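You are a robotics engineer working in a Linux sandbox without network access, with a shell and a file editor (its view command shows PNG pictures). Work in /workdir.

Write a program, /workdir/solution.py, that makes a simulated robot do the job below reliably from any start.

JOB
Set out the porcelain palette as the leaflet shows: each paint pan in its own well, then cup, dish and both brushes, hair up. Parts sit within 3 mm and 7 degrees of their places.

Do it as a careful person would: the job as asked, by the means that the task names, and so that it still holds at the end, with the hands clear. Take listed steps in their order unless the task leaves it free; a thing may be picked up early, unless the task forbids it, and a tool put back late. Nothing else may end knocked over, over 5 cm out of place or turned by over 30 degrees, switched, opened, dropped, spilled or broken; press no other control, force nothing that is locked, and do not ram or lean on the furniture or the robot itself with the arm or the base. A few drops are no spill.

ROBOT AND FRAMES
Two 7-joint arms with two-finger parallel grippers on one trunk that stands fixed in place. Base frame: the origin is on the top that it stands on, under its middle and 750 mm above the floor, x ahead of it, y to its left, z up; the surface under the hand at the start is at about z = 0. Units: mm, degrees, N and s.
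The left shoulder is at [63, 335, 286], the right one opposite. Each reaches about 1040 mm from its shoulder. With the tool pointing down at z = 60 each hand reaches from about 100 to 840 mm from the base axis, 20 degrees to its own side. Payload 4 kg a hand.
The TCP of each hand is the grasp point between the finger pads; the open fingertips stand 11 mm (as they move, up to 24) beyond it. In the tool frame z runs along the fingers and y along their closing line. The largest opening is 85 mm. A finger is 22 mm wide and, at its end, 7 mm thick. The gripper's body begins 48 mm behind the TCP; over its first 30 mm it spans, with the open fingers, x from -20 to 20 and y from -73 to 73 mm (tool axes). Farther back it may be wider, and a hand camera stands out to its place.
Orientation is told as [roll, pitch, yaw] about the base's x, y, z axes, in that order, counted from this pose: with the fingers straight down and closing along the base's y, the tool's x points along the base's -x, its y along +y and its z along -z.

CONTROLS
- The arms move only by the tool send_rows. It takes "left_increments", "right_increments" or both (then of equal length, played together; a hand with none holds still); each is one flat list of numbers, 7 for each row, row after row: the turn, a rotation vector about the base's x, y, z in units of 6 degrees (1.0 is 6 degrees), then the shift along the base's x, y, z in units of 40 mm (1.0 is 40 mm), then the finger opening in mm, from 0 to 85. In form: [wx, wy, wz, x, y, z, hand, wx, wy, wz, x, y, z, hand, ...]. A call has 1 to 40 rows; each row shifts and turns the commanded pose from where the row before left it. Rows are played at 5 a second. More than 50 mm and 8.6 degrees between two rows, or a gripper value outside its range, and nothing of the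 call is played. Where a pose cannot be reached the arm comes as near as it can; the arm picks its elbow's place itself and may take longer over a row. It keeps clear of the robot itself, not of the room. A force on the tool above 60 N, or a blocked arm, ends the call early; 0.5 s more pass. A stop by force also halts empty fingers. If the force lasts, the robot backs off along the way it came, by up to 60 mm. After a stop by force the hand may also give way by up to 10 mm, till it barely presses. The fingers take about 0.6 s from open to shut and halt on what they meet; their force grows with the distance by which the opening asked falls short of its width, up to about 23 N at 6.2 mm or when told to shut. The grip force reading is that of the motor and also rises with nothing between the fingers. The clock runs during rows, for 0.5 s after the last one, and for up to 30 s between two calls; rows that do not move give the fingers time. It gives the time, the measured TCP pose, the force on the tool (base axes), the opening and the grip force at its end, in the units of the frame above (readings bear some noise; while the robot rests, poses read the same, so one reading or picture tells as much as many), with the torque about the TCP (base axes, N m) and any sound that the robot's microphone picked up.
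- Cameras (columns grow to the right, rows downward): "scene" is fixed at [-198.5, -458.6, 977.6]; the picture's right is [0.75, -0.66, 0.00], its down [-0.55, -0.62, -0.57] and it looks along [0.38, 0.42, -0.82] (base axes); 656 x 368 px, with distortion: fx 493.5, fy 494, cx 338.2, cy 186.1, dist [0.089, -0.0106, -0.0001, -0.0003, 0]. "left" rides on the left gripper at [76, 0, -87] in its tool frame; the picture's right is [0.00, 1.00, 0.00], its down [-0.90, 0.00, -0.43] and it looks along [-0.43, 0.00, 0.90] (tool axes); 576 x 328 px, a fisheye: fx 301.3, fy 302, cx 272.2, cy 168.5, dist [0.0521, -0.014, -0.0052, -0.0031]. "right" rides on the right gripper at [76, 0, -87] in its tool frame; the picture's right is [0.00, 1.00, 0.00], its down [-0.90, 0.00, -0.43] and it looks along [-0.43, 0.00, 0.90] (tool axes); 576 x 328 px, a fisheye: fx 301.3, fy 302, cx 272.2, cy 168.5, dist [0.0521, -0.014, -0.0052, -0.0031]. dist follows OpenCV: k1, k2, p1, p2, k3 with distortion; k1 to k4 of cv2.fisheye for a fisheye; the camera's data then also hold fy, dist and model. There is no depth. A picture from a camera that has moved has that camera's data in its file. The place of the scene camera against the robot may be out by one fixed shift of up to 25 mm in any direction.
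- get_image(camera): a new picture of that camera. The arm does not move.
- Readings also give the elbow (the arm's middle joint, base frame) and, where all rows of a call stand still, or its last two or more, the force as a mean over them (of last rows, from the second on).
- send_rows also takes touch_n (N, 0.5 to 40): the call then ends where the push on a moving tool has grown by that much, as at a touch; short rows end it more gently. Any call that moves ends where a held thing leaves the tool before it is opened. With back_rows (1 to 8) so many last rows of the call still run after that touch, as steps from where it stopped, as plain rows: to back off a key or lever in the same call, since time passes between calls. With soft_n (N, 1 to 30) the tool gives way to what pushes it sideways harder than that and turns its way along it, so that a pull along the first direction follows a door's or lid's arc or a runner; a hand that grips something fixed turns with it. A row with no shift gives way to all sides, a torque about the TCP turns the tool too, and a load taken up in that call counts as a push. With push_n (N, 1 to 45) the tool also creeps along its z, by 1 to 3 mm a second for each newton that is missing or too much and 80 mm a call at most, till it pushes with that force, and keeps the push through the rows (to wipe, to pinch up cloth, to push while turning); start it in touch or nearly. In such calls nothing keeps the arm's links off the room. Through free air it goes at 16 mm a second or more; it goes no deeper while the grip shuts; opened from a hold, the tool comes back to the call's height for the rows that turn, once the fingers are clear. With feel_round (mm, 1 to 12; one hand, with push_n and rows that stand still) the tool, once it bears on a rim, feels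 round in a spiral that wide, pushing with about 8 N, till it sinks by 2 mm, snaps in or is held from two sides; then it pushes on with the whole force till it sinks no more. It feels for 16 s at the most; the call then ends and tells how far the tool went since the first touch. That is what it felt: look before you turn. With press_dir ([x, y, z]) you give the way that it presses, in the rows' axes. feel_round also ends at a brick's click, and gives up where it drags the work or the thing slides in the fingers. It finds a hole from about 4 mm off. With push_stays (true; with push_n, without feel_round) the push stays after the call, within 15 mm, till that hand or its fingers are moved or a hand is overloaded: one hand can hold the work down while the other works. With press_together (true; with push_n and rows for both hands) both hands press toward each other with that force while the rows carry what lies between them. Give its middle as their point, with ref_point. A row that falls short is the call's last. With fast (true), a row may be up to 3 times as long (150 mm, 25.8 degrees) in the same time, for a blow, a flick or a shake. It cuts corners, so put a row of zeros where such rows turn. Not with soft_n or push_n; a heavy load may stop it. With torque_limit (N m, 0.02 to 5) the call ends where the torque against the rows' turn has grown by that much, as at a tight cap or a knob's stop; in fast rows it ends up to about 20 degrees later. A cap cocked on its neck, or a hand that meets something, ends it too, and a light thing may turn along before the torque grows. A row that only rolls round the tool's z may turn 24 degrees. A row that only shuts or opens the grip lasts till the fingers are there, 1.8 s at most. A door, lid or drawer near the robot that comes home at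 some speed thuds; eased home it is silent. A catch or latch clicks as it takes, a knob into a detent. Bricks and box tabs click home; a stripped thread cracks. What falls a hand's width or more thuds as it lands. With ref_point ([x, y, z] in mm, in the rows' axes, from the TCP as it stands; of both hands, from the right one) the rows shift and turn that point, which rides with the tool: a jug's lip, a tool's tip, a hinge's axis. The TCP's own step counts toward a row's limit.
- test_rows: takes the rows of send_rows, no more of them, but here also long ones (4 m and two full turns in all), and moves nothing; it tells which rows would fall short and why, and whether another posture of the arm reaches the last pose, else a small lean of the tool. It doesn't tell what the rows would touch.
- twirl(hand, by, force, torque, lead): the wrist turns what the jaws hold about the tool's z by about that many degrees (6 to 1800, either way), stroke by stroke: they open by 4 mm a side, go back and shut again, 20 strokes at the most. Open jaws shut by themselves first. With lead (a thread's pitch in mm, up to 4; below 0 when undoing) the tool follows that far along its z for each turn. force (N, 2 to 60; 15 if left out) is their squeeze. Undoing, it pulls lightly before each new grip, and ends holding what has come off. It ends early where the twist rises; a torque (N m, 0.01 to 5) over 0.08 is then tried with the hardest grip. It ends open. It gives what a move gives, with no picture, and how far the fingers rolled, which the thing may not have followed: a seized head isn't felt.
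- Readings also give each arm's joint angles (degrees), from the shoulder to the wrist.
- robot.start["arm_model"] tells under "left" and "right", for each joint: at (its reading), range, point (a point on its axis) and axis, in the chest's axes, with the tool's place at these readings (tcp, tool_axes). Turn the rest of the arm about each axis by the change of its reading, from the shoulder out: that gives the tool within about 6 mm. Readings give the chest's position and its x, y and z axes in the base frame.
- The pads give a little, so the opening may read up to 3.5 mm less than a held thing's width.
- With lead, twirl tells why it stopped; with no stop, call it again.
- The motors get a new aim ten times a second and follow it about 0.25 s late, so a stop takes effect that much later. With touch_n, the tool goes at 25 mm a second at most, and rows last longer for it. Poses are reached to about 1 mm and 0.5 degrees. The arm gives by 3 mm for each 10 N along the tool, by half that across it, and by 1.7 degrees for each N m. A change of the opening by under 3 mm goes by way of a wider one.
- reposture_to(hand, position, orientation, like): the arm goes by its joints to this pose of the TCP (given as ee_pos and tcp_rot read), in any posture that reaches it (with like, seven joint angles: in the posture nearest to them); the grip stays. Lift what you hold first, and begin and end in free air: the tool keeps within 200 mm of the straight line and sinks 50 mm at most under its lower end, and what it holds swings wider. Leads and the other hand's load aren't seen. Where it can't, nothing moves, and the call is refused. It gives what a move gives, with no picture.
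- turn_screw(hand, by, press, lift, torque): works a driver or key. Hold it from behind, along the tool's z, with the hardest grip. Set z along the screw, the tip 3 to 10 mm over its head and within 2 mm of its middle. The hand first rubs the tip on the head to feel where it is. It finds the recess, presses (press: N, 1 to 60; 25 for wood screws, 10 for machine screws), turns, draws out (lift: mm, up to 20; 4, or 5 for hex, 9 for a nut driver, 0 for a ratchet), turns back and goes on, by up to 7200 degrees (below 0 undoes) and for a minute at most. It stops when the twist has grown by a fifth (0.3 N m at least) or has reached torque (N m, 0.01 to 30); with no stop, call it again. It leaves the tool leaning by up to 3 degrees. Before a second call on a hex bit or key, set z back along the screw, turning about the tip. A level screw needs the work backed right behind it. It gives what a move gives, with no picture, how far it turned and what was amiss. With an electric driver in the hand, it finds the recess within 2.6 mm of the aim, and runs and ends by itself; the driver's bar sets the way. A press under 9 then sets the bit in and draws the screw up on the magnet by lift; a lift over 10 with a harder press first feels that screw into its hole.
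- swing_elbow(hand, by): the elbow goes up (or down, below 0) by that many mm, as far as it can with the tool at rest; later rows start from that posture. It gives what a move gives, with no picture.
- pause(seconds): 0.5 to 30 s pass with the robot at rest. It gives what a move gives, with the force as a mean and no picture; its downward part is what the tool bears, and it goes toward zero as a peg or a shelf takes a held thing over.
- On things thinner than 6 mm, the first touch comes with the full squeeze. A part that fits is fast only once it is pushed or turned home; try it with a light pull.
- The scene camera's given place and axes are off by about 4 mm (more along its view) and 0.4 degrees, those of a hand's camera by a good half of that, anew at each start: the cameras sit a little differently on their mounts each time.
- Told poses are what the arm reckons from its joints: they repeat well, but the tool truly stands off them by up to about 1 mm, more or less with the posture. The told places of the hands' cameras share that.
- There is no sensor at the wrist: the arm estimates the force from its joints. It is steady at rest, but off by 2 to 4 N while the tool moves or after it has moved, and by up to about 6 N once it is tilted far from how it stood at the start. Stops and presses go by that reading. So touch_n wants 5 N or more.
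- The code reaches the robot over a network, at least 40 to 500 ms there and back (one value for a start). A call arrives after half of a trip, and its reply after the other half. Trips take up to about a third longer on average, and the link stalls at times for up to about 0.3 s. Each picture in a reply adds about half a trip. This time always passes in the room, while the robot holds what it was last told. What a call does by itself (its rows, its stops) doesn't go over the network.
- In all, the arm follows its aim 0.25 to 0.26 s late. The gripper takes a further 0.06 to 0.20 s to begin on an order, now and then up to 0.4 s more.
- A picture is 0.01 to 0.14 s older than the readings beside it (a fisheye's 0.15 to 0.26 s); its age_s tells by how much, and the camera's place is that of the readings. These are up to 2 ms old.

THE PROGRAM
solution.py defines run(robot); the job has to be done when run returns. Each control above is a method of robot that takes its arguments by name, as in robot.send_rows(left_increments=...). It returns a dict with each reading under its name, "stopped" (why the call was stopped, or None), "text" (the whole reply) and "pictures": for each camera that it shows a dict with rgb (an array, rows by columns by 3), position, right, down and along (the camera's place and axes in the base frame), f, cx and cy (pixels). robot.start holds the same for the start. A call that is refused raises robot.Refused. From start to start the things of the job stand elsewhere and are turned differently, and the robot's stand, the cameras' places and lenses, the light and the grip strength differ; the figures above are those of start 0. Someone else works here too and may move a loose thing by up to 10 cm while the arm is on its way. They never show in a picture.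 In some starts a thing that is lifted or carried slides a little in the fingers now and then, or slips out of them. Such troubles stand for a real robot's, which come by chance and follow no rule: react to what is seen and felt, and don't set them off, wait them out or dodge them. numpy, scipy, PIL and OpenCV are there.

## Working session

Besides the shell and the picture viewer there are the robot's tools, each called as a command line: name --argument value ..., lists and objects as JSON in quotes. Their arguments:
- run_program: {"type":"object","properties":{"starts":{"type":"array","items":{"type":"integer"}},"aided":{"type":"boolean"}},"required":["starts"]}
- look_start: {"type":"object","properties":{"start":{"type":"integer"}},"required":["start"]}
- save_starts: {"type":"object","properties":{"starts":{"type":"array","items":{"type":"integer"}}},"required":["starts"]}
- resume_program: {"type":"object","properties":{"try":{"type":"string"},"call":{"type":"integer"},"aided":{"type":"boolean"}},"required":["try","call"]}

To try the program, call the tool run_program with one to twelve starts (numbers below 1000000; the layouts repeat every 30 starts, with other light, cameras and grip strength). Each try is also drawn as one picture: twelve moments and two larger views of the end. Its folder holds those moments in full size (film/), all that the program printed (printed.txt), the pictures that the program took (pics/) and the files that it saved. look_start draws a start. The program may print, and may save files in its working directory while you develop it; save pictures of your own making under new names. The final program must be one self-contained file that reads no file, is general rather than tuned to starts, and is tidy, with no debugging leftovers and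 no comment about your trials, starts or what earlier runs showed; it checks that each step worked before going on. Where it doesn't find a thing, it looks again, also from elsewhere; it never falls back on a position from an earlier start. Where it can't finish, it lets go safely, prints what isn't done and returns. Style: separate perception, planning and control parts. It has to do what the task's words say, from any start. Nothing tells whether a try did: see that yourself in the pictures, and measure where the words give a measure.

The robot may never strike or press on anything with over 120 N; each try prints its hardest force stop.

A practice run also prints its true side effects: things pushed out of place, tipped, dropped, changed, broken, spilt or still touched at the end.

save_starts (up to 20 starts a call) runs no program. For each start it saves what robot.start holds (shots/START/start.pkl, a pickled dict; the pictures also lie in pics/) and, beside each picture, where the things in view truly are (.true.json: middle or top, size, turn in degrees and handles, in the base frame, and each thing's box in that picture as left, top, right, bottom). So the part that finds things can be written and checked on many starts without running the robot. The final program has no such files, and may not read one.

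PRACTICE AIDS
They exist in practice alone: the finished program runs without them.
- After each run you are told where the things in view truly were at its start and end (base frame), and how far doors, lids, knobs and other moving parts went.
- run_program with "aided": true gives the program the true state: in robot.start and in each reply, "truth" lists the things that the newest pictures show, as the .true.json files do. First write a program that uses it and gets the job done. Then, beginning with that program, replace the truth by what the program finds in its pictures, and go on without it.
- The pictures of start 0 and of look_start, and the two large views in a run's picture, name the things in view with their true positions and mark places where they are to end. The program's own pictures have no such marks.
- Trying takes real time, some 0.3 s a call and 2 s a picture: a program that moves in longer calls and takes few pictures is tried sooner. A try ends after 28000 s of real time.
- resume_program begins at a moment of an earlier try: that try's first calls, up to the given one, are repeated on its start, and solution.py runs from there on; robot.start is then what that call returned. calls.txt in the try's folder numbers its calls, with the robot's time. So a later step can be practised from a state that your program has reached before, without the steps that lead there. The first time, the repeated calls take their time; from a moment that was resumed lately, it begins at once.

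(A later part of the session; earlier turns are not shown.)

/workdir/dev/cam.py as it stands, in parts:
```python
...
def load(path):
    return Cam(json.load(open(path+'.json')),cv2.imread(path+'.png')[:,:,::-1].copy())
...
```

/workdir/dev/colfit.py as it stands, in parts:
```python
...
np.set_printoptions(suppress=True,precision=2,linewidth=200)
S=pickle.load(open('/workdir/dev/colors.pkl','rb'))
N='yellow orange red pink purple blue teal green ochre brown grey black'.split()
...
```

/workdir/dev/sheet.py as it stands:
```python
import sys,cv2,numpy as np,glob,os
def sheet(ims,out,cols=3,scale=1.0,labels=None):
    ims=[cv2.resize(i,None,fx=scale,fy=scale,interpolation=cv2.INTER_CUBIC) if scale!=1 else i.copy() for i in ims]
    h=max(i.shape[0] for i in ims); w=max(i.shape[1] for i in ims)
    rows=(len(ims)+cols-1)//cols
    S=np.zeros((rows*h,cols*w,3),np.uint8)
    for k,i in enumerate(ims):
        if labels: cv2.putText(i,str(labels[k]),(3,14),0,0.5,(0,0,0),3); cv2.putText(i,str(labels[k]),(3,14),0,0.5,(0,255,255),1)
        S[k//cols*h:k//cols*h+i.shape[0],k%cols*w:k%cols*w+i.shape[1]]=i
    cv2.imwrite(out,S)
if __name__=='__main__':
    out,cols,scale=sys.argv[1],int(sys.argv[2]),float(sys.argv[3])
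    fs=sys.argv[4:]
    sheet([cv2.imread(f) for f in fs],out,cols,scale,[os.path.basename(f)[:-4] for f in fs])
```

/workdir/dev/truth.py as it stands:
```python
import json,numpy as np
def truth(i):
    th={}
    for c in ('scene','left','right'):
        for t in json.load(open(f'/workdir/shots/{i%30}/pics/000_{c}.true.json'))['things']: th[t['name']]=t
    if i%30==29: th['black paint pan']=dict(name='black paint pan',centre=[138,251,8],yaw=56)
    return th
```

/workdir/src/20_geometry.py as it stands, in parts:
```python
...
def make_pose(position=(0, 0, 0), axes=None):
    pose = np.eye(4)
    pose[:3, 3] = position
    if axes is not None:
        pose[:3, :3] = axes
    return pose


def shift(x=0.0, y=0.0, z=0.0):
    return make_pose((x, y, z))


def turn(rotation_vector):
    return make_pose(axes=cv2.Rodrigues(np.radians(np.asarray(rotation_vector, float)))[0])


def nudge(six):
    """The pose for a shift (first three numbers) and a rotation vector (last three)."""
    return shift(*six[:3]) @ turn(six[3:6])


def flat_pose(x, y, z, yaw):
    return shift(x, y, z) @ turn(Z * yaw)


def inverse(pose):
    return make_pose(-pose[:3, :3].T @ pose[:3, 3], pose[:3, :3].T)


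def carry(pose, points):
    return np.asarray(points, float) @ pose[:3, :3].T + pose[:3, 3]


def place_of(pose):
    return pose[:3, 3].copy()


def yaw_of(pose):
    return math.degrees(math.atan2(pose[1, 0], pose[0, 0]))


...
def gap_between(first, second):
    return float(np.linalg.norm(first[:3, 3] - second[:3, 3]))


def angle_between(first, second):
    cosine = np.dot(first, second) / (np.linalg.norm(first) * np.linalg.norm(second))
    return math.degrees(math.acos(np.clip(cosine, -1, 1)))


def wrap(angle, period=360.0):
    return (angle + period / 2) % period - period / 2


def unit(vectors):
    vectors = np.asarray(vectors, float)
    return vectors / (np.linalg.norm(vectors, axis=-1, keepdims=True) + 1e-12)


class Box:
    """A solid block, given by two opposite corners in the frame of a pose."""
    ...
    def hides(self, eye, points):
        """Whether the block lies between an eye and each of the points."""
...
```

View /workdir/view/a.png

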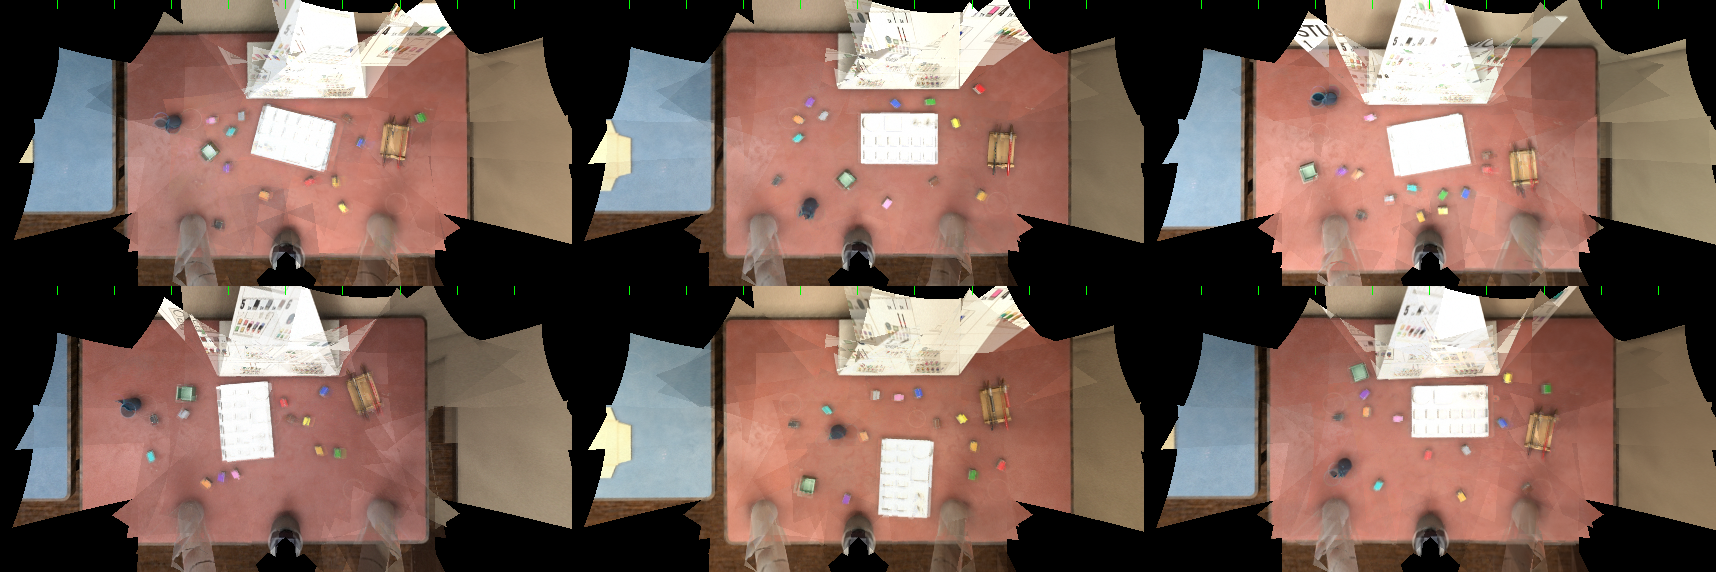

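```bash
cd /workdir && cat > src/00_head.py <<'E'
"""Sets out the porcelain palette as its leaflet shows.

The hand cameras survey the table and are calibrated on the palette. Then each part in turn is
looked at closely, gripped, measured in the hand against its well, eased in by touch and checked.
"""
import itertools
import math
from dataclasses import dataclass

import cv2
import numpy as np
from scipy import ndimage
from scipy.optimize import linear_sum_assignment
from scipy.spatial.transform import Rotation

E
git mv 2>/dev/null; mv src/20_geometry.py src/10_geometry.py
cat > src/20_facts.py <<'E'
# ----------------------------------------------------------------------------
# The things of the job. A part's frame lies in the middle of its underside, z up as it is to
# stand; the palette's frame lies on the table, x along the rows of wells.
# ----------------------------------------------------------------------------


@dataclass(frozen=True)
class Kind:
    name: str
    size: tuple
    same_at: tuple  # turns about z that leave the shape as it was

    def box(self, pose, margin=0.0):
        x, y, z = self.size
        return Box(pose, (-x / 2 - margin, -y / 2 - margin, -margin),
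                   (x / 2 + margin, y / 2 + margin, z + margin))


ANY_TURN = tuple(range(0, 360, 15))
PAN = Kind("pan", (21.0, 32.0, 16.0), (0, 180))
CUP = Kind("cup", (50.0, 50.0, 50.0), ANY_TURN)
DISH = Kind("dish", (50.0, 50.0, 20.0), (0, 90, 180, 270))
BRUSH = Kind("brush", (8.5, 8.5, 178.0), ANY_TURN)
PALETTE = Kind("palette", (260.0, 175.0, 14.0), (0,))
REST = Kind("brush rest", (114.0, 90.0, 22.0), (0, 180))

PALETTE_TOP = PALETTE.size[2]
WELL_FLOOR = 9.0
WELL_PLAY = 0.75
SOCKET_TOP, SOCKET_FLOOR = 44.6, 9.0
SOCKET_RADIUS, HOLE_RADIUS = 10.0, 4.75
SHELL_TOP = 14.0
HANDLE_LENGTH, FERRULE_END = 125.0, 149.0
AXIS_ON_REST, REST_PLATE, REST_MIDDLE = 20.0, 8.0, 85.0
LEAFLET_WIDTH, LEAFLET_LENGTH, LEAFLET_SLOPE = 420.0, 300.0, 54.0

# The paints in the leaflet's order, each as it looks in the light that gives the table TABLE_RGB.
PAINTS = {
    "yellow": (275, 235, 80), "orange": (219, 140, 88), "red": (229, 64, 63),
    "pink": (240, 143, 182), "purple": (140, 81, 168), "blue": (62, 90, 193),
    "teal": (60, 173, 168), "green": (70, 153, 54), "ochre": (204, 152, 65),
    "brown": (122, 71, 51), "grey": (170, 166, 166), "black": (60, 53, 49),
}
TABLE_RGB = (145, 90, 78)
PAN_NAMES = [paint + " pan" for paint in PAINTS]

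# What the leaflet shows: the kind of each part and its seat in the palette, in the order of work.
SEATS = {name: (PAN, shift(41.0 * (index % 6 - 2.5), -8.5 - 51.0 * (index // 6), WELL_FLOOR))
         for index, name in enumerate(PAN_NAMES)}
SEATS["cup"] = (CUP, shift(-92.0, 51.5, WELL_FLOOR))
SEATS["dish"] = (DISH, shift(-18.0, 51.5, WELL_FLOOR))
SEATS["red brush"] = (BRUSH, shift(56.0, 51.5, SOCKET_FLOOR))
SEATS["black brush"] = (BRUSH, shift(100.0, 51.5, SOCKET_FLOOR))
BRUSH_NAMES = [name for name, (kind, _) in SEATS.items() if kind is BRUSH]


def socket_boxes(palette):
    low, high = (-SOCKET_RADIUS, -SOCKET_RADIUS, 0), (SOCKET_RADIUS, SOCKET_RADIUS, SOCKET_TOP)
    return [Box(palette @ shift(*SEATS[name][1][:2, 3]), low, high) for name in BRUSH_NAMES]


def leaflet_box(foot):
    """The leaning sheet and the room behind it; foot is the middle of its lower edge."""
    return Box(foot @ turn(-Y * LEAFLET_SLOPE), (-100, -LEAFLET_WIDTH / 2, -200),
               (LEAFLET_LENGTH, LEAFLET_WIDTH / 2, 2))


# ----------------------------------------------------------------------------
# The robot
# ----------------------------------------------------------------------------

SIDES = {"left": 1, "right": -1}
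SHOULDERS = {side: np.array([60.0, sign * 330.0, 286.0]) for side, sign in SIDES.items()}
UPPER_ARM, FOREARM, WRIST_TO_TCP = 420.8, 314.4, 309.5
COLUMN_RADIUS, POLE_RADIUS = 47.0, 52.0
FINGER_WIDTH, FULL_OPENING = 22.0, 85.0


def fingertip(opening):
    """How far the fingertips stand beyond the TCP."""
    return float(np.interp(opening, (0, 21, 50, 70, 85), (24, 24, 21, 16, 11)))


def finger_boxes(tool, opening):
    tip, gap = fingertip(opening), opening / 2
    boxes = []
    for sign in (1, -1):
        boxes += [Box(tool, (-12, sign * gap, tip - 40), (12, sign * (gap + 9), tip + 1)),
                  Box(tool, (-14, sign * gap, tip - 62), (14, sign * (gap + 22), tip - 22)),
                  Box(tool, (-20, sign * min(gap, 20), -80), (20, sign * 75, tip - 48))]
    return boxes


def fixed_robot_boxes():
    """The arms' columns and the camera pole, each round one as two crossed blocks."""
    boxes = [Box(np.eye(4), (-115, -32, 50), (58, 32, 120))]
    stands = [(shoulder[:2], COLUMN_RADIUS, 340) for shoulder in SHOULDERS.values()]
    for (middle, radius, top), yaw in itertools.product(stands + [((0, 0), POLE_RADIUS, 70)], (0, 45)):
        boxes.append(Box(flat_pose(*middle, 0, yaw), (-0.85 * radius, -0.85 * radius, 0),
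                         (0.85 * radius, 0.85 * radius, top)))
    return boxes


E
cat > src/30_pictures.py <<'E'
# ----------------------------------------------------------------------------
# Perception: pictures and colours
# ----------------------------------------------------------------------------


def camera_pose(picture):
    axes = np.array([picture[key] for key in ("right", "down", "along")], float).T
    return make_pose(picture["position"], Rotation.from_matrix(axes).as_matrix())


class Mount:
    """Where a camera is told to sit on its hand, and how far it truly sits off that."""

    def __init__(self, told):
        self.told = told
        self.error = np.eye(4)


class View:
    """A picture from a hand's fisheye camera, with the pose it was taken from."""

    def __init__(self, picture, mount, opening):
        self.rgb = np.asarray(picture["rgb"], np.float32)
        self.focal = np.array([picture["f"], picture["fy"]], float)
        self.middle = np.array([picture["cx"], picture["cy"]], float)
        self.bend = np.r_[np.asarray(picture["dist"], float)[::-1], 1.0]
        self.mount = mount
        self.told = camera_pose(picture)
        self.tool = self.told @ inverse(mount.told)
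        self.fingers = finger_boxes(self.tool, opening)

    @property
    def pose(self):
        return self.told @ self.mount.error

    @property
    def eye(self):
        return place_of(self.pose)

    def pixels(self, points):
        """The pixels of points given in the camera's frame."""
        radius = np.hypot(points[..., 0], points[..., 1]) + 1e-9
        angle = np.arctan2(radius, points[..., 2])
        capped = np.minimum(angle, 1.2)
        scale = angle * np.polyval(self.bend, capped * capped) / radius
        return self.middle + self.focal * points[..., :2] * scale[..., None]

    def project(self, points):
        return self.pixels(carry(inverse(self.pose), points))

    def sample(self, pixels):
        grid = np.asarray(pixels, np.float32).reshape(-1, pixels.shape[-2], 2)
        colours = cv2.remap(self.rgb, grid, None, cv2.INTER_LINEAR, borderMode=cv2.BORDER_REPLICATE)
        return colours.reshape(pixels.shape[:-1] + (3,))

    def colours(self, points):
        return self.sample(self.project(points))

    def frames(self, points):
        pixels = self.project(points)
        return ((pixels > 4) & (pixels < np.array(self.rgb.shape[1::-1]) - 5)).all(-1)

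    def sees(self, points, blockers=()):
        seen = self.frames(points)
        for box in [*self.fingers, *blockers]:
            seen[seen] = ~box.hides(self.eye, points[seen])
        return seen

    def slant(self, point):
        """The angle between the vertical and the line of sight to a point."""
        return angle_between(self.eye - point, Z)


def is_table(rgb):
    red, green, blue = np.moveaxis(rgb, -1, 0)
    return (red > 1.15 * green) & (red < 2.3 * green) & (np.abs(green - blue) < 0.55 * (red - green))


def is_white(rgb):
    red, green, blue = np.moveaxis(rgb, -1, 0)
    return (green > 0.86 * red) & (green > 120) & (blue > 0.75 * green) & (red > 0.86 * blue)


def is_bluish(rgb):
    return rgb[..., 2] > 1.03 * rgb[..., 0]


def is_pale(rgb):
    return (rgb[..., 1] > 0.92 * rgb[..., 0]) & (rgb[..., 1] > 0.92 * rgb[..., 2])


def is_scarlet(rgb):
    red, green, blue = np.moveaxis(rgb, -1, 0)
    return (red > 1.9 * green) & (red > 1.9 * blue) & (red > 70)


def is_black(rgb):
    return (rgb.max(-1) < 135) & (rgb[..., 0] < 1.35 * rgb[..., 1] + 6)


def paint_misfits(colour, table):
    """How badly a colour fits each paint, given the table's colour in the same light.

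    Each paint is tried under a range of brightness and glare; overexposed channels count as equal.
    """
    gamma, clipped = 2.2, 240.0
    cast = np.asarray(table, float) / TABLE_RGB
    light = (cast[0] * np.sqrt(cast / cast[1])) ** gamma
    paints = (np.array(list(PAINTS.values())) / 255.0) ** gamma
    brightness = np.linspace(-1, 1, 21)[:, None]
    glare = np.r_[0, np.geomspace(0.004, 1.2, 24)]
    linear = paints[:, None, None, :] * np.exp(brightness)[..., None] + glare[:, None]
    expected = np.minimum(255 * (light * linear) ** (1 / gamma), clipped)
    misfit = (((expected - np.minimum(colour, clipped)) / 7) ** 2).sum(-1)
    misfit = (misfit + (brightness / 0.18) ** 2 + glare / 0.07).min((1, 2))
    return np.log1p((misfit - misfit.min()) / (4 + misfit.min()))


E
cat > src/32_outlines.py <<'E'
# ----------------------------------------------------------------------------
# Perception: fitting the edges of known shapes to a picture
# ----------------------------------------------------------------------------
# An outline is an array of edge points in a thing's frame. Each has three rows: its place, the
# direction of the edge, and the direction that leads off the face which the edge bounds.


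def rectangle(middle, width, depth, spacing=4.0, hollow=False):
    edges = []
    for out, across, length in ((X, width, depth), (-X, width, depth), (Y, depth, width), (-Y, depth, width)):
        along = np.cross(Z, out)
        for step in np.linspace(2.5 - length / 2, length / 2 - 2.5, max(2, round(length / spacing))):
            edges.append((middle + out * across / 2 + along * step, along, -out if hollow else out))
    return np.array(edges)


def circle(middle, radius, count, hollow=False):
    angles = np.arange(count) * 2 * np.pi / count
    out = np.c_[np.cos(angles), np.sin(angles), 0 * angles]
    return np.stack([middle + out * radius, np.cross(Z, out), -out if hollow else out], 1)


def faces_eye(outline, eye):
    return ((eye - outline[:, 0]) * outline[:, 2]).sum(1) > 0


def well_outline(name):
    kind, seat = SEATS[name]
    middle = np.r_[seat[:2, 3], SOCKET_TOP if kind is BRUSH else PALETTE_TOP]
    width, depth = np.array(kind.size[:2]) + 2 * WELL_PLAY
    if kind is BRUSH:
        return circle(middle, HOLE_RADIUS, 16, hollow=True)
    if kind is CUP:
        return circle(middle, width / 2, 28, hollow=True)
    return rectangle(middle, width, depth, 6.0, hollow=True)


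WELL_EDGES = np.concatenate([well_outline(name) for name in SEATS])
PALETTE_EDGES = rectangle(Z * PALETTE_TOP, *PALETTE.size[:2], 6.0)
PAINT_EDGES = rectangle(Z * 15.7, 19.0, 30.0, 2.0)
PAINT_CORE = rectangle(Z * 16.0, 8.0, 16.0, 2.0)[:, 0]
DISH_EDGES = np.concatenate([rectangle(Z * 20.0, 50.0, 50.0), rectangle(Z * 20.0, 43.0, 43.0, hollow=True)])
DISH_CORE = rectangle(Z * 20.0, 46.5, 46.5)[:, 0]
CUP_EDGES = np.concatenate([circle(Z * 50.0, 25.0, 48), circle(Z * 50.0, 22.0, 36, hollow=True)])
CUP_CORE = circle(Z * 50.0, 23.5, 36)[:, 0]
HANDLE_CORE = np.arange(10.0, HANDLE_LENGTH - 4, 4.0)[:, None] * Z


def shape_of(kind, eye):
    """The outline of a kind of thing seen from an eye, and points that show its face's colour."""
    if kind is PALETTE:
        return np.concatenate([WELL_EDGES, PALETTE_EDGES[~faces_eye(PALETTE_EDGES, eye)]]), None
    if kind is PAN:
        outline = PAINT_EDGES.copy()
        outline[faces_eye(outline, eye), 0, 2] = SHELL_TOP
        return outline, PAINT_CORE
    if kind is BRUSH:
        aside = unit(np.cross(Z, eye))
        toward = np.cross(aside, Z)
        radius = BRUSH.size[0] / 2
        edges = [(point + sign * radius * aside, Z, sign * aside) for point in HANDLE_CORE for sign in (1, -1)]
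        for step in np.linspace(-1.5, 1.5, 4):
            edges.append((Z * HANDLE_LENGTH + radius * toward + step * aside, aside, Z))
            edges.append((np.sign(eye[2]) * 2.0 * toward + step * aside, aside, -Z))
        return np.array(edges), HANDLE_CORE
    return (CUP_EDGES, CUP_CORE) if kind is CUP else (DISH_EDGES, DISH_CORE)


class EdgeMarks:
    """Where a picture shows the edges of a thing that is expected at a pose in the camera's frame."""

    def __init__(self, view, kind, pose, reach, blockers):
        self.view = view
        outline, core = shape_of(kind, place_of(inverse(pose)))
        placed = view.pose @ pose
        seen = view.sees(carry(placed, outline[:, 0]), blockers)
        face = np.full(3, 255.0)
        if core is not None:
            core = carry(placed, core)
            core = core[view.sees(core, blockers)]
            seen &= len(core) > 0
            face = np.median(view.colours(core), 0) if len(core) else face
        points, along, out = outline[seen].transpose(1, 0, 2)
        self.in_view = len(points)
        self.points, self.found, self.normal = points, np.zeros((0, 2)), np.zeros((0, 2))
        if not self.in_view:
            return
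        pixels = view.pixels(carry(pose, points))
        tangent = unit(view.pixels(carry(pose, points + along / 2)) - pixels)
        normal = tangent[:, ::-1] * (1, -1)
        normal *= np.sign(((view.pixels(carry(pose, points + out / 2)) - pixels) * normal).sum(1))[:, None]
        offset, clear = self.steepest_departure(pixels, tangent, normal, face, reach)
        self.points, self.normal = points[clear], normal[clear]
        self.found = (pixels + normal * offset[:, None])[clear]

    def steepest_departure(self, pixels, tangent, normal, face, reach):
        """Across each edge, where the colour leaves the face's colour most sharply."""
        steps = np.arange(-reach - 1, reach + 1.01, 0.25)
        across = pixels[:, None] + steps[:, None] * normal[:, None]
        profile = sum(self.view.sample(across + side * tangent[:, None]) for side in (-1, 0, 1)) / 3
        rise = 4 * ndimage.gaussian_filter1d(np.linalg.norm(profile - face, axis=2), 2, axis=1, order=1)
        best = np.argmax((rise / (1 + (steps / reach) ** 2))[:, 4:-4], 1) + 4
        before, peak, after = (rise[np.arange(len(best)), best + step] for step in (-1, 0, 1))
        fine = np.clip(0.5 * (before - after) / np.minimum(before - 2 * peak + after, -1e-6), -2, 2)
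        return steps[best] + 0.25 * fine, (peak > 8) & (np.abs(fine) < 2)

    def misses(self, pose):
        """How many pixels each edge would lie off its mark with the thing at this pose."""
        return ((self.view.pixels(carry(pose, self.points)) - self.found) * self.normal).sum(1)


def fit_edges(views, kind, layout, spread, reaches, blockers=()):
    """Finds the numbers for which layout(numbers), the thing's pose in each camera, fits best.

    Each number is expected within its spread of zero. Also gives how many edge points agree, and
    how many are in view.
    """
    spread = np.asarray(spread, float)
    scaled = np.zeros(len(spread))

    def misses(values):
        return np.concatenate([mark.misses(pose) for mark, pose in zip(marks, layout(values * spread))])

    for reach in reaches:
        marks = [EdgeMarks(view, kind, pose, reach, blockers)
                 for view, pose in zip(views, layout(scaled * spread))]
        for tolerance in (reach / 2, reach / 4, reach / 6):
            miss = misses(scaled)
            slopes = np.stack([(misses(scaled + 0.01 * step) - miss) / 0.01 for step in np.eye(len(spread))], 1)
            weighted = slopes.T / (1 + (miss / tolerance) ** 2) ** 2 / max(0.6, reach / 4) ** 2
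            scaled = scaled - np.linalg.solve(weighted @ slopes + np.eye(len(spread)), weighted @ miss + scaled)
    return scaled * spread, int((np.abs(misses(scaled)) < 1).sum()), sum(mark.in_view for mark in marks)


@dataclass
class Fit:
    pose: np.ndarray
    agreeing: int
    in_view: int

    @property
    def support(self):
        return self.agreeing / max(self.in_view, 1)


def fit_pose(view, kind, guess, spread, reaches, blockers=(), pivot=None):
    """Refines a thing's pose in one view; spread bounds its shifts and turns in the pivot's frame."""
    pivot = guess if pivot is None else pivot
    camera, from_pivot = inverse(view.pose), inverse(pivot) @ guess
    numbers, agreeing, in_view = fit_edges(
        [view], kind, lambda six: [camera @ pivot @ nudge(six) @ from_pivot], spread, reaches, blockers)
    return Fit(pivot @ nudge(numbers) @ from_pivot, agreeing, in_view)


def calibrate(views, palette, blockers):
    """Finds one camera's mounting error from its views of the palette, taken at several wrist turns."""
    def layout(numbers):
        placed = palette @ nudge(numbers[:6])
        return [inverse(view.pose @ nudge(numbers[6:12]) @ nudge(numbers[12 + 6 * index:])) @ placed
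                for index, view in enumerate(views)]

    spread = [10, 10, 0.3, 0.03, 0.03, 3] + [3, 3, 3, 0.3, 0.3, 0.3] + [0.4, 0.4, 0.4, 0.08, 0.08, 0.08] * len(views)
    numbers, agreeing, in_view = fit_edges(views, PALETTE, layout, spread, (12, 12, 6, 3, 2), blockers)
    return Fit(palette @ nudge(numbers[:6]), agreeing, in_view), views[0].mount.error @ nudge(numbers[6:12])


E
cat > src/34_search.py <<'E'
# ----------------------------------------------------------------------------
# Perception: searching views for things
# ----------------------------------------------------------------------------


def level_grid(low, high, step, height):
    """Points over the table; the first index runs along x and the second along y."""
    x, y = np.meshgrid(np.arange(low[0], high[0], step), np.arange(low[1], high[1], step), indexing="ij")
    return np.stack([x, y, np.full_like(x, height)], -1)


def share_of_views(views, grid, test, blockers=()):
    """For each point, the share of the views in which its colour passes a test; NaN if unseen."""
    passed, seen = np.zeros(grid.shape[:2]), np.zeros(grid.shape[:2])
    for view in views:
        sees = view.sees(grid, blockers)
        seen += sees
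        passed += sees & test(view.colours(grid))
    return np.where(seen > 0, passed / np.maximum(seen, 1), np.nan)


def best_pattern(grid, values, patches, yaws):
    """Where a pattern of patches (x, y, length, width, weight) collects most of a map's values."""
    step = grid[1, 0, 0] - grid[0, 0, 0]
    best = (-np.inf, None)
    for yaw in yaws:
        reach = int(max(math.hypot(abs(x) + length / 2, abs(y) + width / 2)
                        for x, y, length, width, _ in patches) / step) + 1
        local = carry(turn(-Z * yaw), level_grid((-reach, -reach), (reach + 1, reach + 1), 1.0, 0) * step)
        kernel = 0
        for x, y, length, width, weight in patches:
            cover = np.clip(((length / 2, width / 2) - np.abs(local[..., :2] - (x, y))) / step + 0.5, 0, 1).prod(-1)
            kernel = kernel + weight * cover / cover.sum()
        scores = cv2.filter2D(values.astype(np.float32), -1, kernel.astype(np.float32), borderType=cv2.BORDER_CONSTANT)
        index = np.unravel_index(scores.argmax(), scores.shape)
        if scores[index] > best[0]:
            best = (float(scores[index]), flat_pose(*grid[index][:2], 0, yaw))
    return best


def find_table(views):
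    """The table's low and high corners in x and y, as far as the views show it."""
    grid = level_grid((100, -1100), (1100, 1100), 6.0, 0)
    labels, _ = ndimage.label(ndimage.binary_opening(share_of_views(views, grid, is_table) > 0.55, iterations=2))
    if not labels.any():
        return None
    top = labels == np.bincount(labels[labels > 0]).argmax()
    x = grid[top.sum(1) > 0.25 * top.sum(1).max(), 0, 0]
    y = grid[0, top.sum(0) > 0.35 * top.sum(0).max(), 1]
    return np.array([0.0, y.min()]), np.array([x.max(), y.max()])


def find_leaflet(views, table):
    """The middle of the leaflet's lower edge, with x pointing behind it."""
    grid = level_grid(*table, 3.0, 0)
    white = np.nan_to_num(share_of_views(views, grid, is_white))
    ends = [(10, sign * (LEAFLET_WIDTH / 2 + 15), 20, 30, -0.2) for sign in (1, -1)]
    patches = [(10, 0, 20, LEAFLET_WIDTH, 1.0), (-10, 0, 20, LEAFLET_WIDTH, -0.6)] + ends
    score, foot = best_pattern(grid, white, patches, np.arange(-30, 31, 2))
    return foot if score > 0.5 else None


def find_palette(views, table, blockers):
    """The palette's rough pose: a white oblong, turned so that its sockets' holes fall on dark spots."""
    grid = level_grid(*table, 3.0, PALETTE_TOP)
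    white = np.nan_to_num(share_of_views(views, grid, is_white, blockers), nan=0.3)
    length, width = PALETTE.size[:2]
    patches = [(0, 0, length - 40, width - 40, 0.2)]
    for sign, (inset, weight) in itertools.product((1, -1), ((-6, 0.2), (6, -0.25))):
        patches += [(sign * (length / 2 + inset), 0, 12, width, weight), (0, sign * (width / 2 + inset), length, 12, weight)]
    score, pose = best_pattern(grid, white, patches, np.arange(0, 180, 2))
    if score < 0.45:
        return None

    def hole_darkness(palette):
        total = 0.0
        for view, name in itertools.product(views, BRUSH_NAMES):
            around = level_grid((-10, -10), (11, 11), 2.0, SOCKET_TOP) + np.r_[SEATS[name][1][:2, 3], 0]
            points = carry(palette, around)
            if view.sees(points, blockers).all():
                brightness = view.colours(points)[..., 1]
                total += 1 - np.percentile(brightness, 5) / np.percentile(brightness, 80)
        return total

    return max((pose, pose @ turn(Z * 180)), key=hole_darkness)


class EdgeMap:
    """The edges that a view shows on a level plane, as complex numbers of twice their direction."""

    STEP = 1.5
    BORDER = 70

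    def __init__(self, view, height, table):
        reach = min(1.25 * (view.eye[2] - height), 480) + self.STEP * self.BORDER
        low = np.maximum(view.eye[:2] - reach, table[0] - self.STEP * self.BORDER)
        high = np.minimum(view.eye[:2] + reach, table[1] + self.STEP * self.BORDER)
        fine = level_grid(low, np.maximum(high, low + 20), self.STEP / 2, height).astype(np.float32)
        self.grid = fine[::2, ::2]
        rgb = cv2.GaussianBlur(view.colours(fine), (0, 0), 0.8)
        self.rgb = cv2.GaussianBlur(rgb, (0, 0), 2.0)[::2, ::2]
        along_y, along_x = (cv2.Sobel(rgb, -1, *order) / (4 * self.STEP) for order in ((1, 0), (0, 1)))
        parts = np.dstack([(along_x ** 2 - along_y ** 2).sum(2), 2 * (along_x * along_y).sum(2)])
        parts = cv2.GaussianBlur(parts, (0, 0), 1.0)[::2, ::2]
        field = parts[..., 0] + 1j * parts[..., 1]
        self.field = field / (np.abs(field) + 90.0)
        self.usable = np.zeros(self.field.shape, bool)
        self.usable[self.BORDER:-self.BORDER, self.BORDER:-self.BORDER] = True
        self.usable &= view.frames(self.grid) & (ndimage.uniform_filter(np.abs(self.field), 37) > 0.02)

    def matches(self, sides, yaws, seeds, plain, least, apart):
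        """Flat poses at which every side of an outline lies on an edge and the plain points on none."""
        cells = np.flatnonzero(seeds & self.usable)
        field, columns = self.field.ravel(), self.field.shape[1]

        def values(points):
            offsets = np.round(points[:, :2] / self.STEP).astype(int) @ (columns, 1)
            return field[cells[:, None] + offsets]

        best, best_yaw = np.zeros(len(cells)), np.zeros(len(cells))
        for yaw in yaws:
            spin = turn(Z * yaw)
            scores = [(values(carry(spin, side[:, 0])) @ np.conj((carry(spin, side[:, 2]) @ (1, 1j, 0)) ** 2)).real
                      / len(side) for side in sides]
            score = (np.mean(scores, 0) + np.min(scores, 0)) / 2
            if len(plain):
                score -= 0.5 * np.abs(values(carry(spin, plain))).mean(1)
            best_yaw[score > best] = yaw
            best = np.maximum(best, score)
        places, found = self.grid.reshape(-1, 3)[cells], []
        while len(best) and best.max() > least:
            index = best.argmax()
            found.append((best[index], flat_pose(*places[index, :2], 0, best_yaw[index])))
            best[np.linalg.norm(places - places[index], axis=1) < apart] = 0
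        return found


def sides_of(outline):
    """The straight sides of a rectangle's outline."""
    return [outline[outline[:, 2] @ out > 0.5] for out in (X, -X, Y, -Y)]


def lying(flat, axis_height):
    """The pose of a brush whose handle has its middle at a flat pose, with the hair along its x."""
    return flat @ shift(-HANDLE_LENGTH / 2, 0, axis_height) @ turn(Y * 90)


@dataclass
class Sighting:
    kind: Kind
    pose: np.ndarray
    strength: float
    distance: float
    name: str = None
    misfits: np.ndarray = None


FLAT_SPREAD = (4, 4, 0.01, 0.01, 0.01, 8)


def table_around(view, kind, pose, blockers):
    """The share of a ring round a thing that shows bare table, and the table's colour there."""
    ring = carry(pose, rectangle(Z * kind.size[2] / 2, kind.size[0] + 26, kind.size[1] + 26, 3.0)[:, 0])
    colours = view.colours(ring)[view.sees(ring, [*blockers, kind.box(pose, 2)])]
    bare = colours[is_table(colours)]
    return len(bare) / max(len(colours), 12), np.median(bare, 0) if len(bare) else None


def shows_whole(view, kind, pose, blockers):
    outline, _ = shape_of(kind, carry(inverse(pose), view.eye))
    return view.slant(place_of(pose)) < 52 and view.sees(carry(pose, outline[:, 0]), blockers).mean() > 0.93


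def spot_standing(view, kind, table, blockers):
    """Sightings of pans, the cup or the dish standing on the table."""
    edges = EdgeMap(view, kind.size[2] - 1, table)
    if kind is PAN:
        seeds = ndimage.uniform_filter(np.abs(edges.field), 5) < 0.45
        seeds &= ndimage.uniform_filter(np.abs(edges.field), 25) > 0.08
        found = edges.matches(sides_of(rectangle(0 * Z, 20.5, 31.5, 5.0)), range(0, 180, 10), seeds,
                              PAINT_CORE[::3], 0.3, 17)
    elif kind is DISH:
        found = edges.matches(sides_of(rectangle(0 * Z, 49.0, 49.0, 7.0)), range(0, 90, 6), is_pale(edges.rgb),
                              [], 0.5, 40)
    else:
        found = edges.matches(np.split(circle(0 * Z, 24.0, 36), 3), [0], is_bluish(edges.rgb), [], 0.35, 40)
    sightings = []
    for strength, guess in found:
        if not shows_whole(view, kind, guess, blockers):
            continue
        bare, table_colour = table_around(view, kind, guess, blockers)
        if bare < 0.5:
            continue
        distance = gap_between(view.pose, guess)
        reach = 900 / distance + 1
        fit = fit_pose(view, kind, guess, FLAT_SPREAD, (reach, reach / 2 + 1, 2), blockers)
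        pose = fit.pose if fit.support > 0.4 and gap_between(fit.pose, guess) < 4 else guess
        colours = view.colours(carry(pose, shape_of(kind, Z)[1]))
        sighting = Sighting(kind, pose, strength, distance)
        if kind is PAN:
            sighting.misfits = paint_misfits(np.median(colours, 0), table_colour)
        elif (is_bluish if kind is CUP else is_pale)(colours).mean() > 0.6:
            sighting.name = kind.name
        else:
            continue
        sightings.append(sighting)
    return sightings


def spot_brushes(view, axis_height, table, blockers):
    """Sightings of brushes that lie level with their axes at a given height."""
    edges = EdgeMap(view, axis_height, table)
    flanks = sides_of(rectangle(0 * Z, HANDLE_LENGTH, BRUSH.size[0], 8.0))[2:]
    sides = [half for flank in flanks for half in np.array_split(flank, 2)]
    sightings = []
    for name, is_handle in zip(BRUSH_NAMES, (is_scarlet, is_black)):
        handle = is_handle(edges.rgb)
        seeds = handle & (ndimage.uniform_filter(handle.astype(float), 15) < 0.6)
        for strength, flat in edges.matches(sides, np.arange(0, 180, 2.5), seeds, [], 0.45, 25)[:6]:
            guess = along_handle(view, flat, axis_height, is_handle, blockers)
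            if guess is None or not shows_whole(view, BRUSH, guess, blockers):
                continue
            fit = fit_pose(view, BRUSH, guess, (0.01, 3, 3, 2, 0.01, 0.01), (4, 3, 2), blockers)
            if fit.support > 0.5:
                sightings.append(Sighting(BRUSH, fit.pose, strength, gap_between(view.pose, fit.pose), name))
                break
    return sightings


def along_handle(view, flat, axis_height, is_handle, blockers):
    """Slides along a line to where a whole handle lies, and tells by the ferrule where the hair is."""
    line = carry(flat, level_grid((-160, -2), (161, 2.1), 1.0, axis_height))
    colours = view.colours(line)
    handle = is_handle(colours).mean(1) > 0.3
    length = int(HANDLE_LENGTH)
    window = np.r_[np.full(8, -1.0), np.ones(length), np.full(8, -1.0)]
    scores = np.correlate(handle.astype(float), window)[25:-25]
    start = int(scores.argmax()) + 33
    if scores.max() < 0.7 * length or not view.sees(line[start - 22:start + length + 22], blockers).all():
        return None
    before, after = (is_table(colours[end:end + 18]).mean() for end in (start - 21, start + length + 3))
    metal = [(colours[end:end + 18, :, 2] > 0.72 * colours[end:end + 18, :, 0]).mean()
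             for end in (start - 21, start + length + 3)]
    lead = (metal[1] - metal[0]) + (before - after)
    if abs(lead) < 0.3:
        return None
    return lying(flat @ shift(start + length / 2 - 160.5) @ turn(Z * (0 if lead > 0 else 180)), axis_height)


E
cat > dev/lib.py <<'E'
import glob,json,sys,time,pickle
sys.path.insert(0,'/workdir/dev')
exec(''.join(open(f).read() for f in sorted(glob.glob('/workdir/src/*.py'))),globals())
from truth import truth
from sheet import sheet
np.set_printoptions(suppress=True,precision=2,linewidth=200)
TOLD=make_pose((76,0,-87),Rotation.from_matrix(np.array([[0,1,0],[-.9042,0,-.427],[-.427,0,.9042]]).T).as_matrix())
def view(path,mount=None,opening=85):
    path=path.replace('.png','')
    j=json.load(open(path+'.json')); j['rgb']=cv2.imread(path+'.png')[:,:,::-1].copy()
    v=View(j,mount or Mount(TOLD),opening); v.path=path; return v
def draw(v,pts=(),scale=1,im=None,col=(255,0,0)):
    if im is None: im=cv2.resize(v.rgb[:,:,::-1].astype(np.uint8),None,fx=scale,fy=scale,interpolation=cv2.INTER_CUBIC)
    if len(pts):
        for p in v.project(np.array(pts).reshape(-1,3)): cv2.circle(im,tuple(int(round(a*16)) for a in (p+.5)*scale-.5),10,col,-1,16,4)
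    return im
def box_points(b,n=25):
    P=[]
    for ax in range(3):
        for s in itertools.product((1,-1),(1,-1)):
            for t in np.linspace(-1,1,n):
                q=list(s); q.insert(ax,t); P.append(np.array(q)*b.half)
    return carry(b.pose,P)
def outline_points(v,kind,pose): return carry(pose,shape_of(kind,carry(inverse(pose),v.eye))[0][:,0])
E
cat > dev/t_room.py <<'E'
from lib import *
ims=[]
for d in sorted(glob.glob('/workdir/runs/006_start*')):
    st=int(d.split('start')[1]); th=truth(st)
    V=[view(f) for f in sorted(glob.glob(d+'/pics/*.png')) if '000_' not in f and 'scene' not in f]
    t=time.time(); table=find_table(V); t1=time.time(); foot=find_leaflet(V,table); t2=time.time()
    bl=[leaflet_box(foot)]+fixed_robot_boxes()
    pal=find_palette(V,table,bl); t3=time.time(); p=th['porcelain palette']
    print(st,table,foot[:2,3],yaw_of(foot),'pal err',pal[:2,3]-p['centre'][:2],round(wrap(yaw_of(pal)-p['yaw']),1),np.diff([t,t1,t2,t3]))
    pickle.dump((table,foot,pal),open(d+'/room.pkl','wb'))
    if len(ims)<6:
        for v in (V[1],V[9]):
            im=draw(v,carry(foot@turn(-Y*LEAFLET_SLOPE),rectangle(X*150,300,420,8)[:,0]))
            for b in v.fingers: draw(v,box_points(b),im=im,col=(0,255,0))
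            for b in fixed_robot_boxes(): draw(v,box_points(b),im=im,col=(0,255,255))
            ims.append(im)
sheet(ims,'/workdir/view/a.png',3)
E
cd dev && python3 t_room.py
```

```text
0 (array([   0., -632.]), array([724., 556.])) [507. -71.] 0.0 pal err [-2. -2.] 1.0 [0.28 1.17 2.3 ]
1 (array([   0., -428.]), array([652., 754.])) [519. 130.] 0.0 pal err [0. 1.] 0.0 [0.27 1.08 2.14]
10 (array([   0., -488.]), array([700., 712.])) [537.  28.] 0.0 pal err [0. 3.] -1.0 [0.29 1.17 2.38]
11 (array([   0., -536.]), array([730., 658.])) [519.  94.] -2.0 pal err [-1.  2.] 0.0 [0.27 0.95 1.84]
13 (array([   0., -740.]), array([706., 460.])) [ 540. -143.] 0.0 pal err [ 0. -4.] 1.0 [0.29 0.95 1.78]
14 (array([   0., -578.]), array([730., 610.])) [537.  13.] 0.0 pal err [0. 5.] 0.0 [0.2  0.86 1.77]
21 (array([   0., -638.]), array([730., 562.])) [531. -29.] 2.0 pal err [ 2. -1.] 0.0 [0.2  0.86 2.18]
24 (array([   0., -638.]), array([730., 562.])) [537. -38.] 0.0 pal err [1. 0.] -1.0 [0.29 1.2  2.53]
25 (array([   0., -584.]), array([682., 604.])) [489.  10.] 0.0 pal err [ 2. -2.] 0.0 [0.29 1.08 1.71]
29 (array([   0., -542.]), array([736., 658.])) [543.  61.] 0.0 pal err [1. 0.] 0.0 [0.2  0.83 1.83]
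5 (array([   0., -734.]), array([706., 460.])) [ 540. -140.] 0.0 pal err [-1.  0.] 0.0 [0.27 0.89 1.73]
8 (array([   0., -584.]), array([676., 610.])) [486.  13.] 0.0 pal err [-2.  2.] 0.0 [0.19 0.77 1.95]
```

View /workdir/view/a.png

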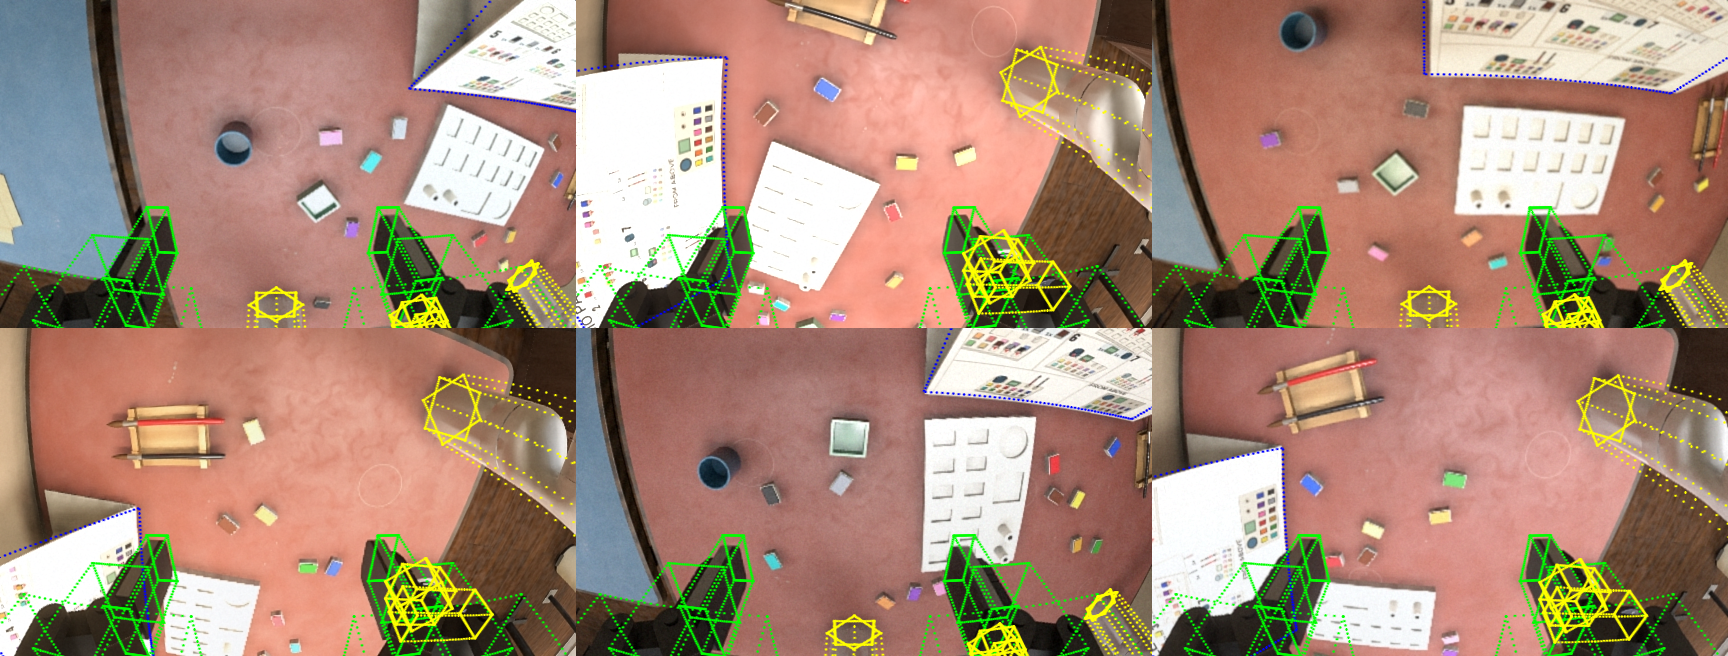

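```bash
cd /workdir/dev && cat > t_spot.py <<'E'
from lib import *
def one(d):
    st=int(d.split('start')[1]); th=truth(st)
    V=[view(f) for f in sorted(glob.glob(d+'/pics/*.png')) if '000_' not in f and 'scene' not in f]
    table,foot,pal=pickle.load(open(d+'/room.pkl','rb'))
    bl=[leaflet_box(foot)]+fixed_robot_boxes()+[PALETTE.box(pal@shift(z=2))]+socket_boxes(pal)
    out=[]; cnt={}; miss=[]; false=[]; err=[]; T=np.zeros(2)
    for v in V:
        t=time.time(); S=[s for k in (PAN,DISH,CUP) for s in spot_standing(v,k,table,bl)]; t1=time.time()
        B=spot_brushes(v,AXIS_ON_REST,table,bl); T+=(t1-t,time.time()-t1)
        for b in B:
            cnt[b.name]=cnt.get(b.name,0)+1
            c=carry(b.pose,Z*89); yaw=np.degrees(np.arctan2(b.pose[1,2],b.pose[0,2])); t=th['red mop brush']; e=(c-t['centre'])@turn(Z*(t['yaw']+90))[:3,:3]
            e[1]-=50*(b.name=='black brush'); dy=wrap(yaw-t['yaw']-90)
            if np.abs(e).max()>7 or abs(dy)>3: false.append((v.path[-9:],b.name,e.round(),round(dy)))
        for n,t in th.items():
            k=PAN if 'pan' in n else CUP if 'cup' in n else DISH if 'dish' in n else None
            if k is None: continue
            P=flat_pose(*t['centre'][:2],0,t['yaw']); m=[s for s in S if s.kind is k and gap_between(s.pose,P)<9]
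            cnt.setdefault(n,0)
            if m:
                S.remove(m[0]) if False else S.__delitem__([id(s) for s in S].index(id(m[0]))); cnt[n]+=1
                err.append((gap_between(m[0].pose,P),0 if k is CUP else abs(wrap(yaw_of(m[0].pose)-t['yaw'],180 if k is PAN else 90)),m[0].strength))
            elif shows_whole(v,k,P,bl): miss.append((v.path[-9:],n.split()[0]))
        false+=[(v.path[-9:],s.kind.name,s.pose[:2,3].round(),round(float(s.strength),2)) for s in S]
    e=np.array(err)
    return f"{st} t{T} least {[(n.split()[0],c) for n,c in cnt.items() if c<2]} brush {[cnt.get(n,0) for n in BRUSH_NAMES]} err {np.percentile(e[:,0],[50,100])} yaw {np.percentile(e[:,1],[50,95,100])} str {np.percentile(e[:,2],[0,5,50])}\n  miss {miss}\n  false {false}"
if __name__=='__main__':
    from multiprocessing import Pool
    cv2.setNumThreads(1)
    for r in Pool(2).map(one,sorted(glob.glob('/workdir/runs/006_start*'))): print(r.replace('array','').replace("'",''))
E
python3 t_spot.py
```

```text
0 t[28.55 12.02] least [] brush [2, 5] err [3.92 7.79] yaw [ 0.69  7.39 11.12] str [0.32 0.36 0.67]
  miss [(/010_left, red), (/012_left, black), (/015_left, green), (/020_left, red), (/020_left, ochre), (034_right, teal)]
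  false [(/012_left, black brush, ([ 46., 247.,   0.]), -96), (/015_left, black brush, ([ 46., 277.,   0.]), 83)]
1 t[22.4  7.9] least [(purple, 1), (water, 1)] brush [2, 5] err [2.66 8.89] yaw [0.96 7.26 9.15] str [0.31 0.32 0.61]
  miss [(/010_left, blue), (/010_left, ochre), (/010_left, brown), (/012_left, brown), (/015_left, brown), (/017_left, purple), (/020_left, brown), (029_right, brown), (031_right, yellow), (034_right, red), (034_right, brown)]
  false [(029_right, black brush, ([-3.,  8.,  0.]), -1), (031_right, red brush, ([-8.,  7., -0.]), 1), (031_right, black brush, ([-8.,  7., -0.]), 1), (031_right, pan, ([ 341., -232.]), 0.79)]
10 t[25.52 13.  ] least [(water, 1)] brush [3, 4] err [3.5  8.09] yaw [0.86 5.72 9.33] str [0.31 0.35 0.66]
  miss [(/010_left, pink), (/015_left, brown), (/015_left, water), (/017_left, water), (/020_left, green), (026_right, green), (026_right, brown), (029_right, brown), (034_right, pink)]
  false []
11 t[23.29  9.39] least [] brush [3, 4] err [2.66 5.57] yaw [0.87 5.59 7.89] str [0.31 0.4  0.64]
  miss [(/012_left, ochre), (/017_left, water), (/020_left, yellow), (/020_left, red), (/020_left, blue)]
  false []
13 t[21.88  7.72] least [(red, 1)] brush [1, 2] err [3.3  7.53] yaw [0.88 7.02 8.96] str [0.31 0.35 0.68]
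  miss [(/015_left, brown), (/015_left, water), (026_right, green), (026_right, water), (028_right, brown)]
  false [(/015_left, black brush, ([-58., 309.,  -0.]), 78)]
14 t[27.21 11.38] least [] brush [3, 5] err [4.18 7.66] yaw [ 0.83  7.19 11.06] str [0.31 0.39 0.67]
  miss [(/010_left, red), (/012_left, water), (/015_left, brown), (/020_left, red), (/020_left, green), (025_right, red), (025_right, ochre), (027_right, brown), (035_right, red)]
  false []
21 t[23.72  8.15] least [(brown, 0)] brush [2, 4] err [4.41 7.47] yaw [0.77 6.5  9.53] str [0.4  0.43 0.65]
  miss [(/010_left, red), (/012_left, red), (/017_left, brown), (/017_left, grey), (/020_left, red), (024_right, red), (024_right, brown), (026_right, red), (026_right, brown), (031_right, brown), (034_right, red), (034_right, brown)]
  false [(/012_left, black brush, ([-77., 913.,   0.]), -170)]
24 t[29.66  9.95] least [(red, 1)] brush [1, 4] err [3.74 8.55] yaw [0.72 4.55 5.99] str [0.33 0.38 0.7 ]
  miss [(/010_left, ochre), (/015_left, brown), (/018_left, brown), (/020_left, pink), (/020_left, ochre), (/020_left, brown), (025_right, brown), (027_right, water)]
  false [(/010_left, pan, ([178., -56.]), 0.47), (/020_left, pan, ([ 199., -124.]), 0.62), (/020_left, pan, ([172., -56.]), 0.49), (025_right, black brush, ([-13., 203.,  -0.]), -26), (030_right, red brush, ([-10.,   0.,  -0.]), 0), (035_right, black brush, ([ -5., 205.,  -0.]), -26)]
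25 t[29.77 11.56] least [(water, 1), (red, 1)] brush [1, 4] err [3.95 8.68] yaw [1.28 4.96 9.66] str [0.33 0.37 0.64]
  miss [(/010_left, water), (/015_left, green), (/020_left, red), (/020_left, brown), (029_right, red), (034_right, orange)]
  false [(/012_left, black brush, ([196., 908.,   0.]), 178), (026_right, red brush, ([-13.,   0.,  -0.]), -1)]
29 t[30.66 10.93] least [(water, 0)] brush [3, 5] err [2.83 6.6 ] yaw [1.13 6.4  9.58] str [0.31 0.33 0.58]
  miss [(/010_left, blue), (/010_left, water), (/012_left, pink), (/012_left, teal), (/012_left, water), (/012_left, black), (/015_left, black), (/017_left, purple), (/020_left, ochre), (026_right, red), (033_right, red)]
  false [(028_right, black brush, ([107., 376.,  -0.]), -89)]
5 t[30.97  9.77] least [(red, 1)] brush [1, 2] err [3.08 8.28] yaw [0.86 4.5  7.37] str [0.3  0.48 0.72]
  miss [(/015_left, brown), (/015_left, black)]
  false [(023_right, black brush, ([-13.,  -1.,   0.]), 178), (026_right, pan, ([235.,  36.]), 0.33)]
8 t[29.28  9.55] least [] brush [2, 6] err [4.91 8.73] yaw [0.87 6.72 9.22] str [0.33 0.38 0.62]
  miss [(/015_left, brown), (023_right, red), (026_right, red), (026_right, brown), (028_right, brown), (033_right, red)]
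  false [(/012_left, black brush, ([342., 873.,   0.]), 174)]
```

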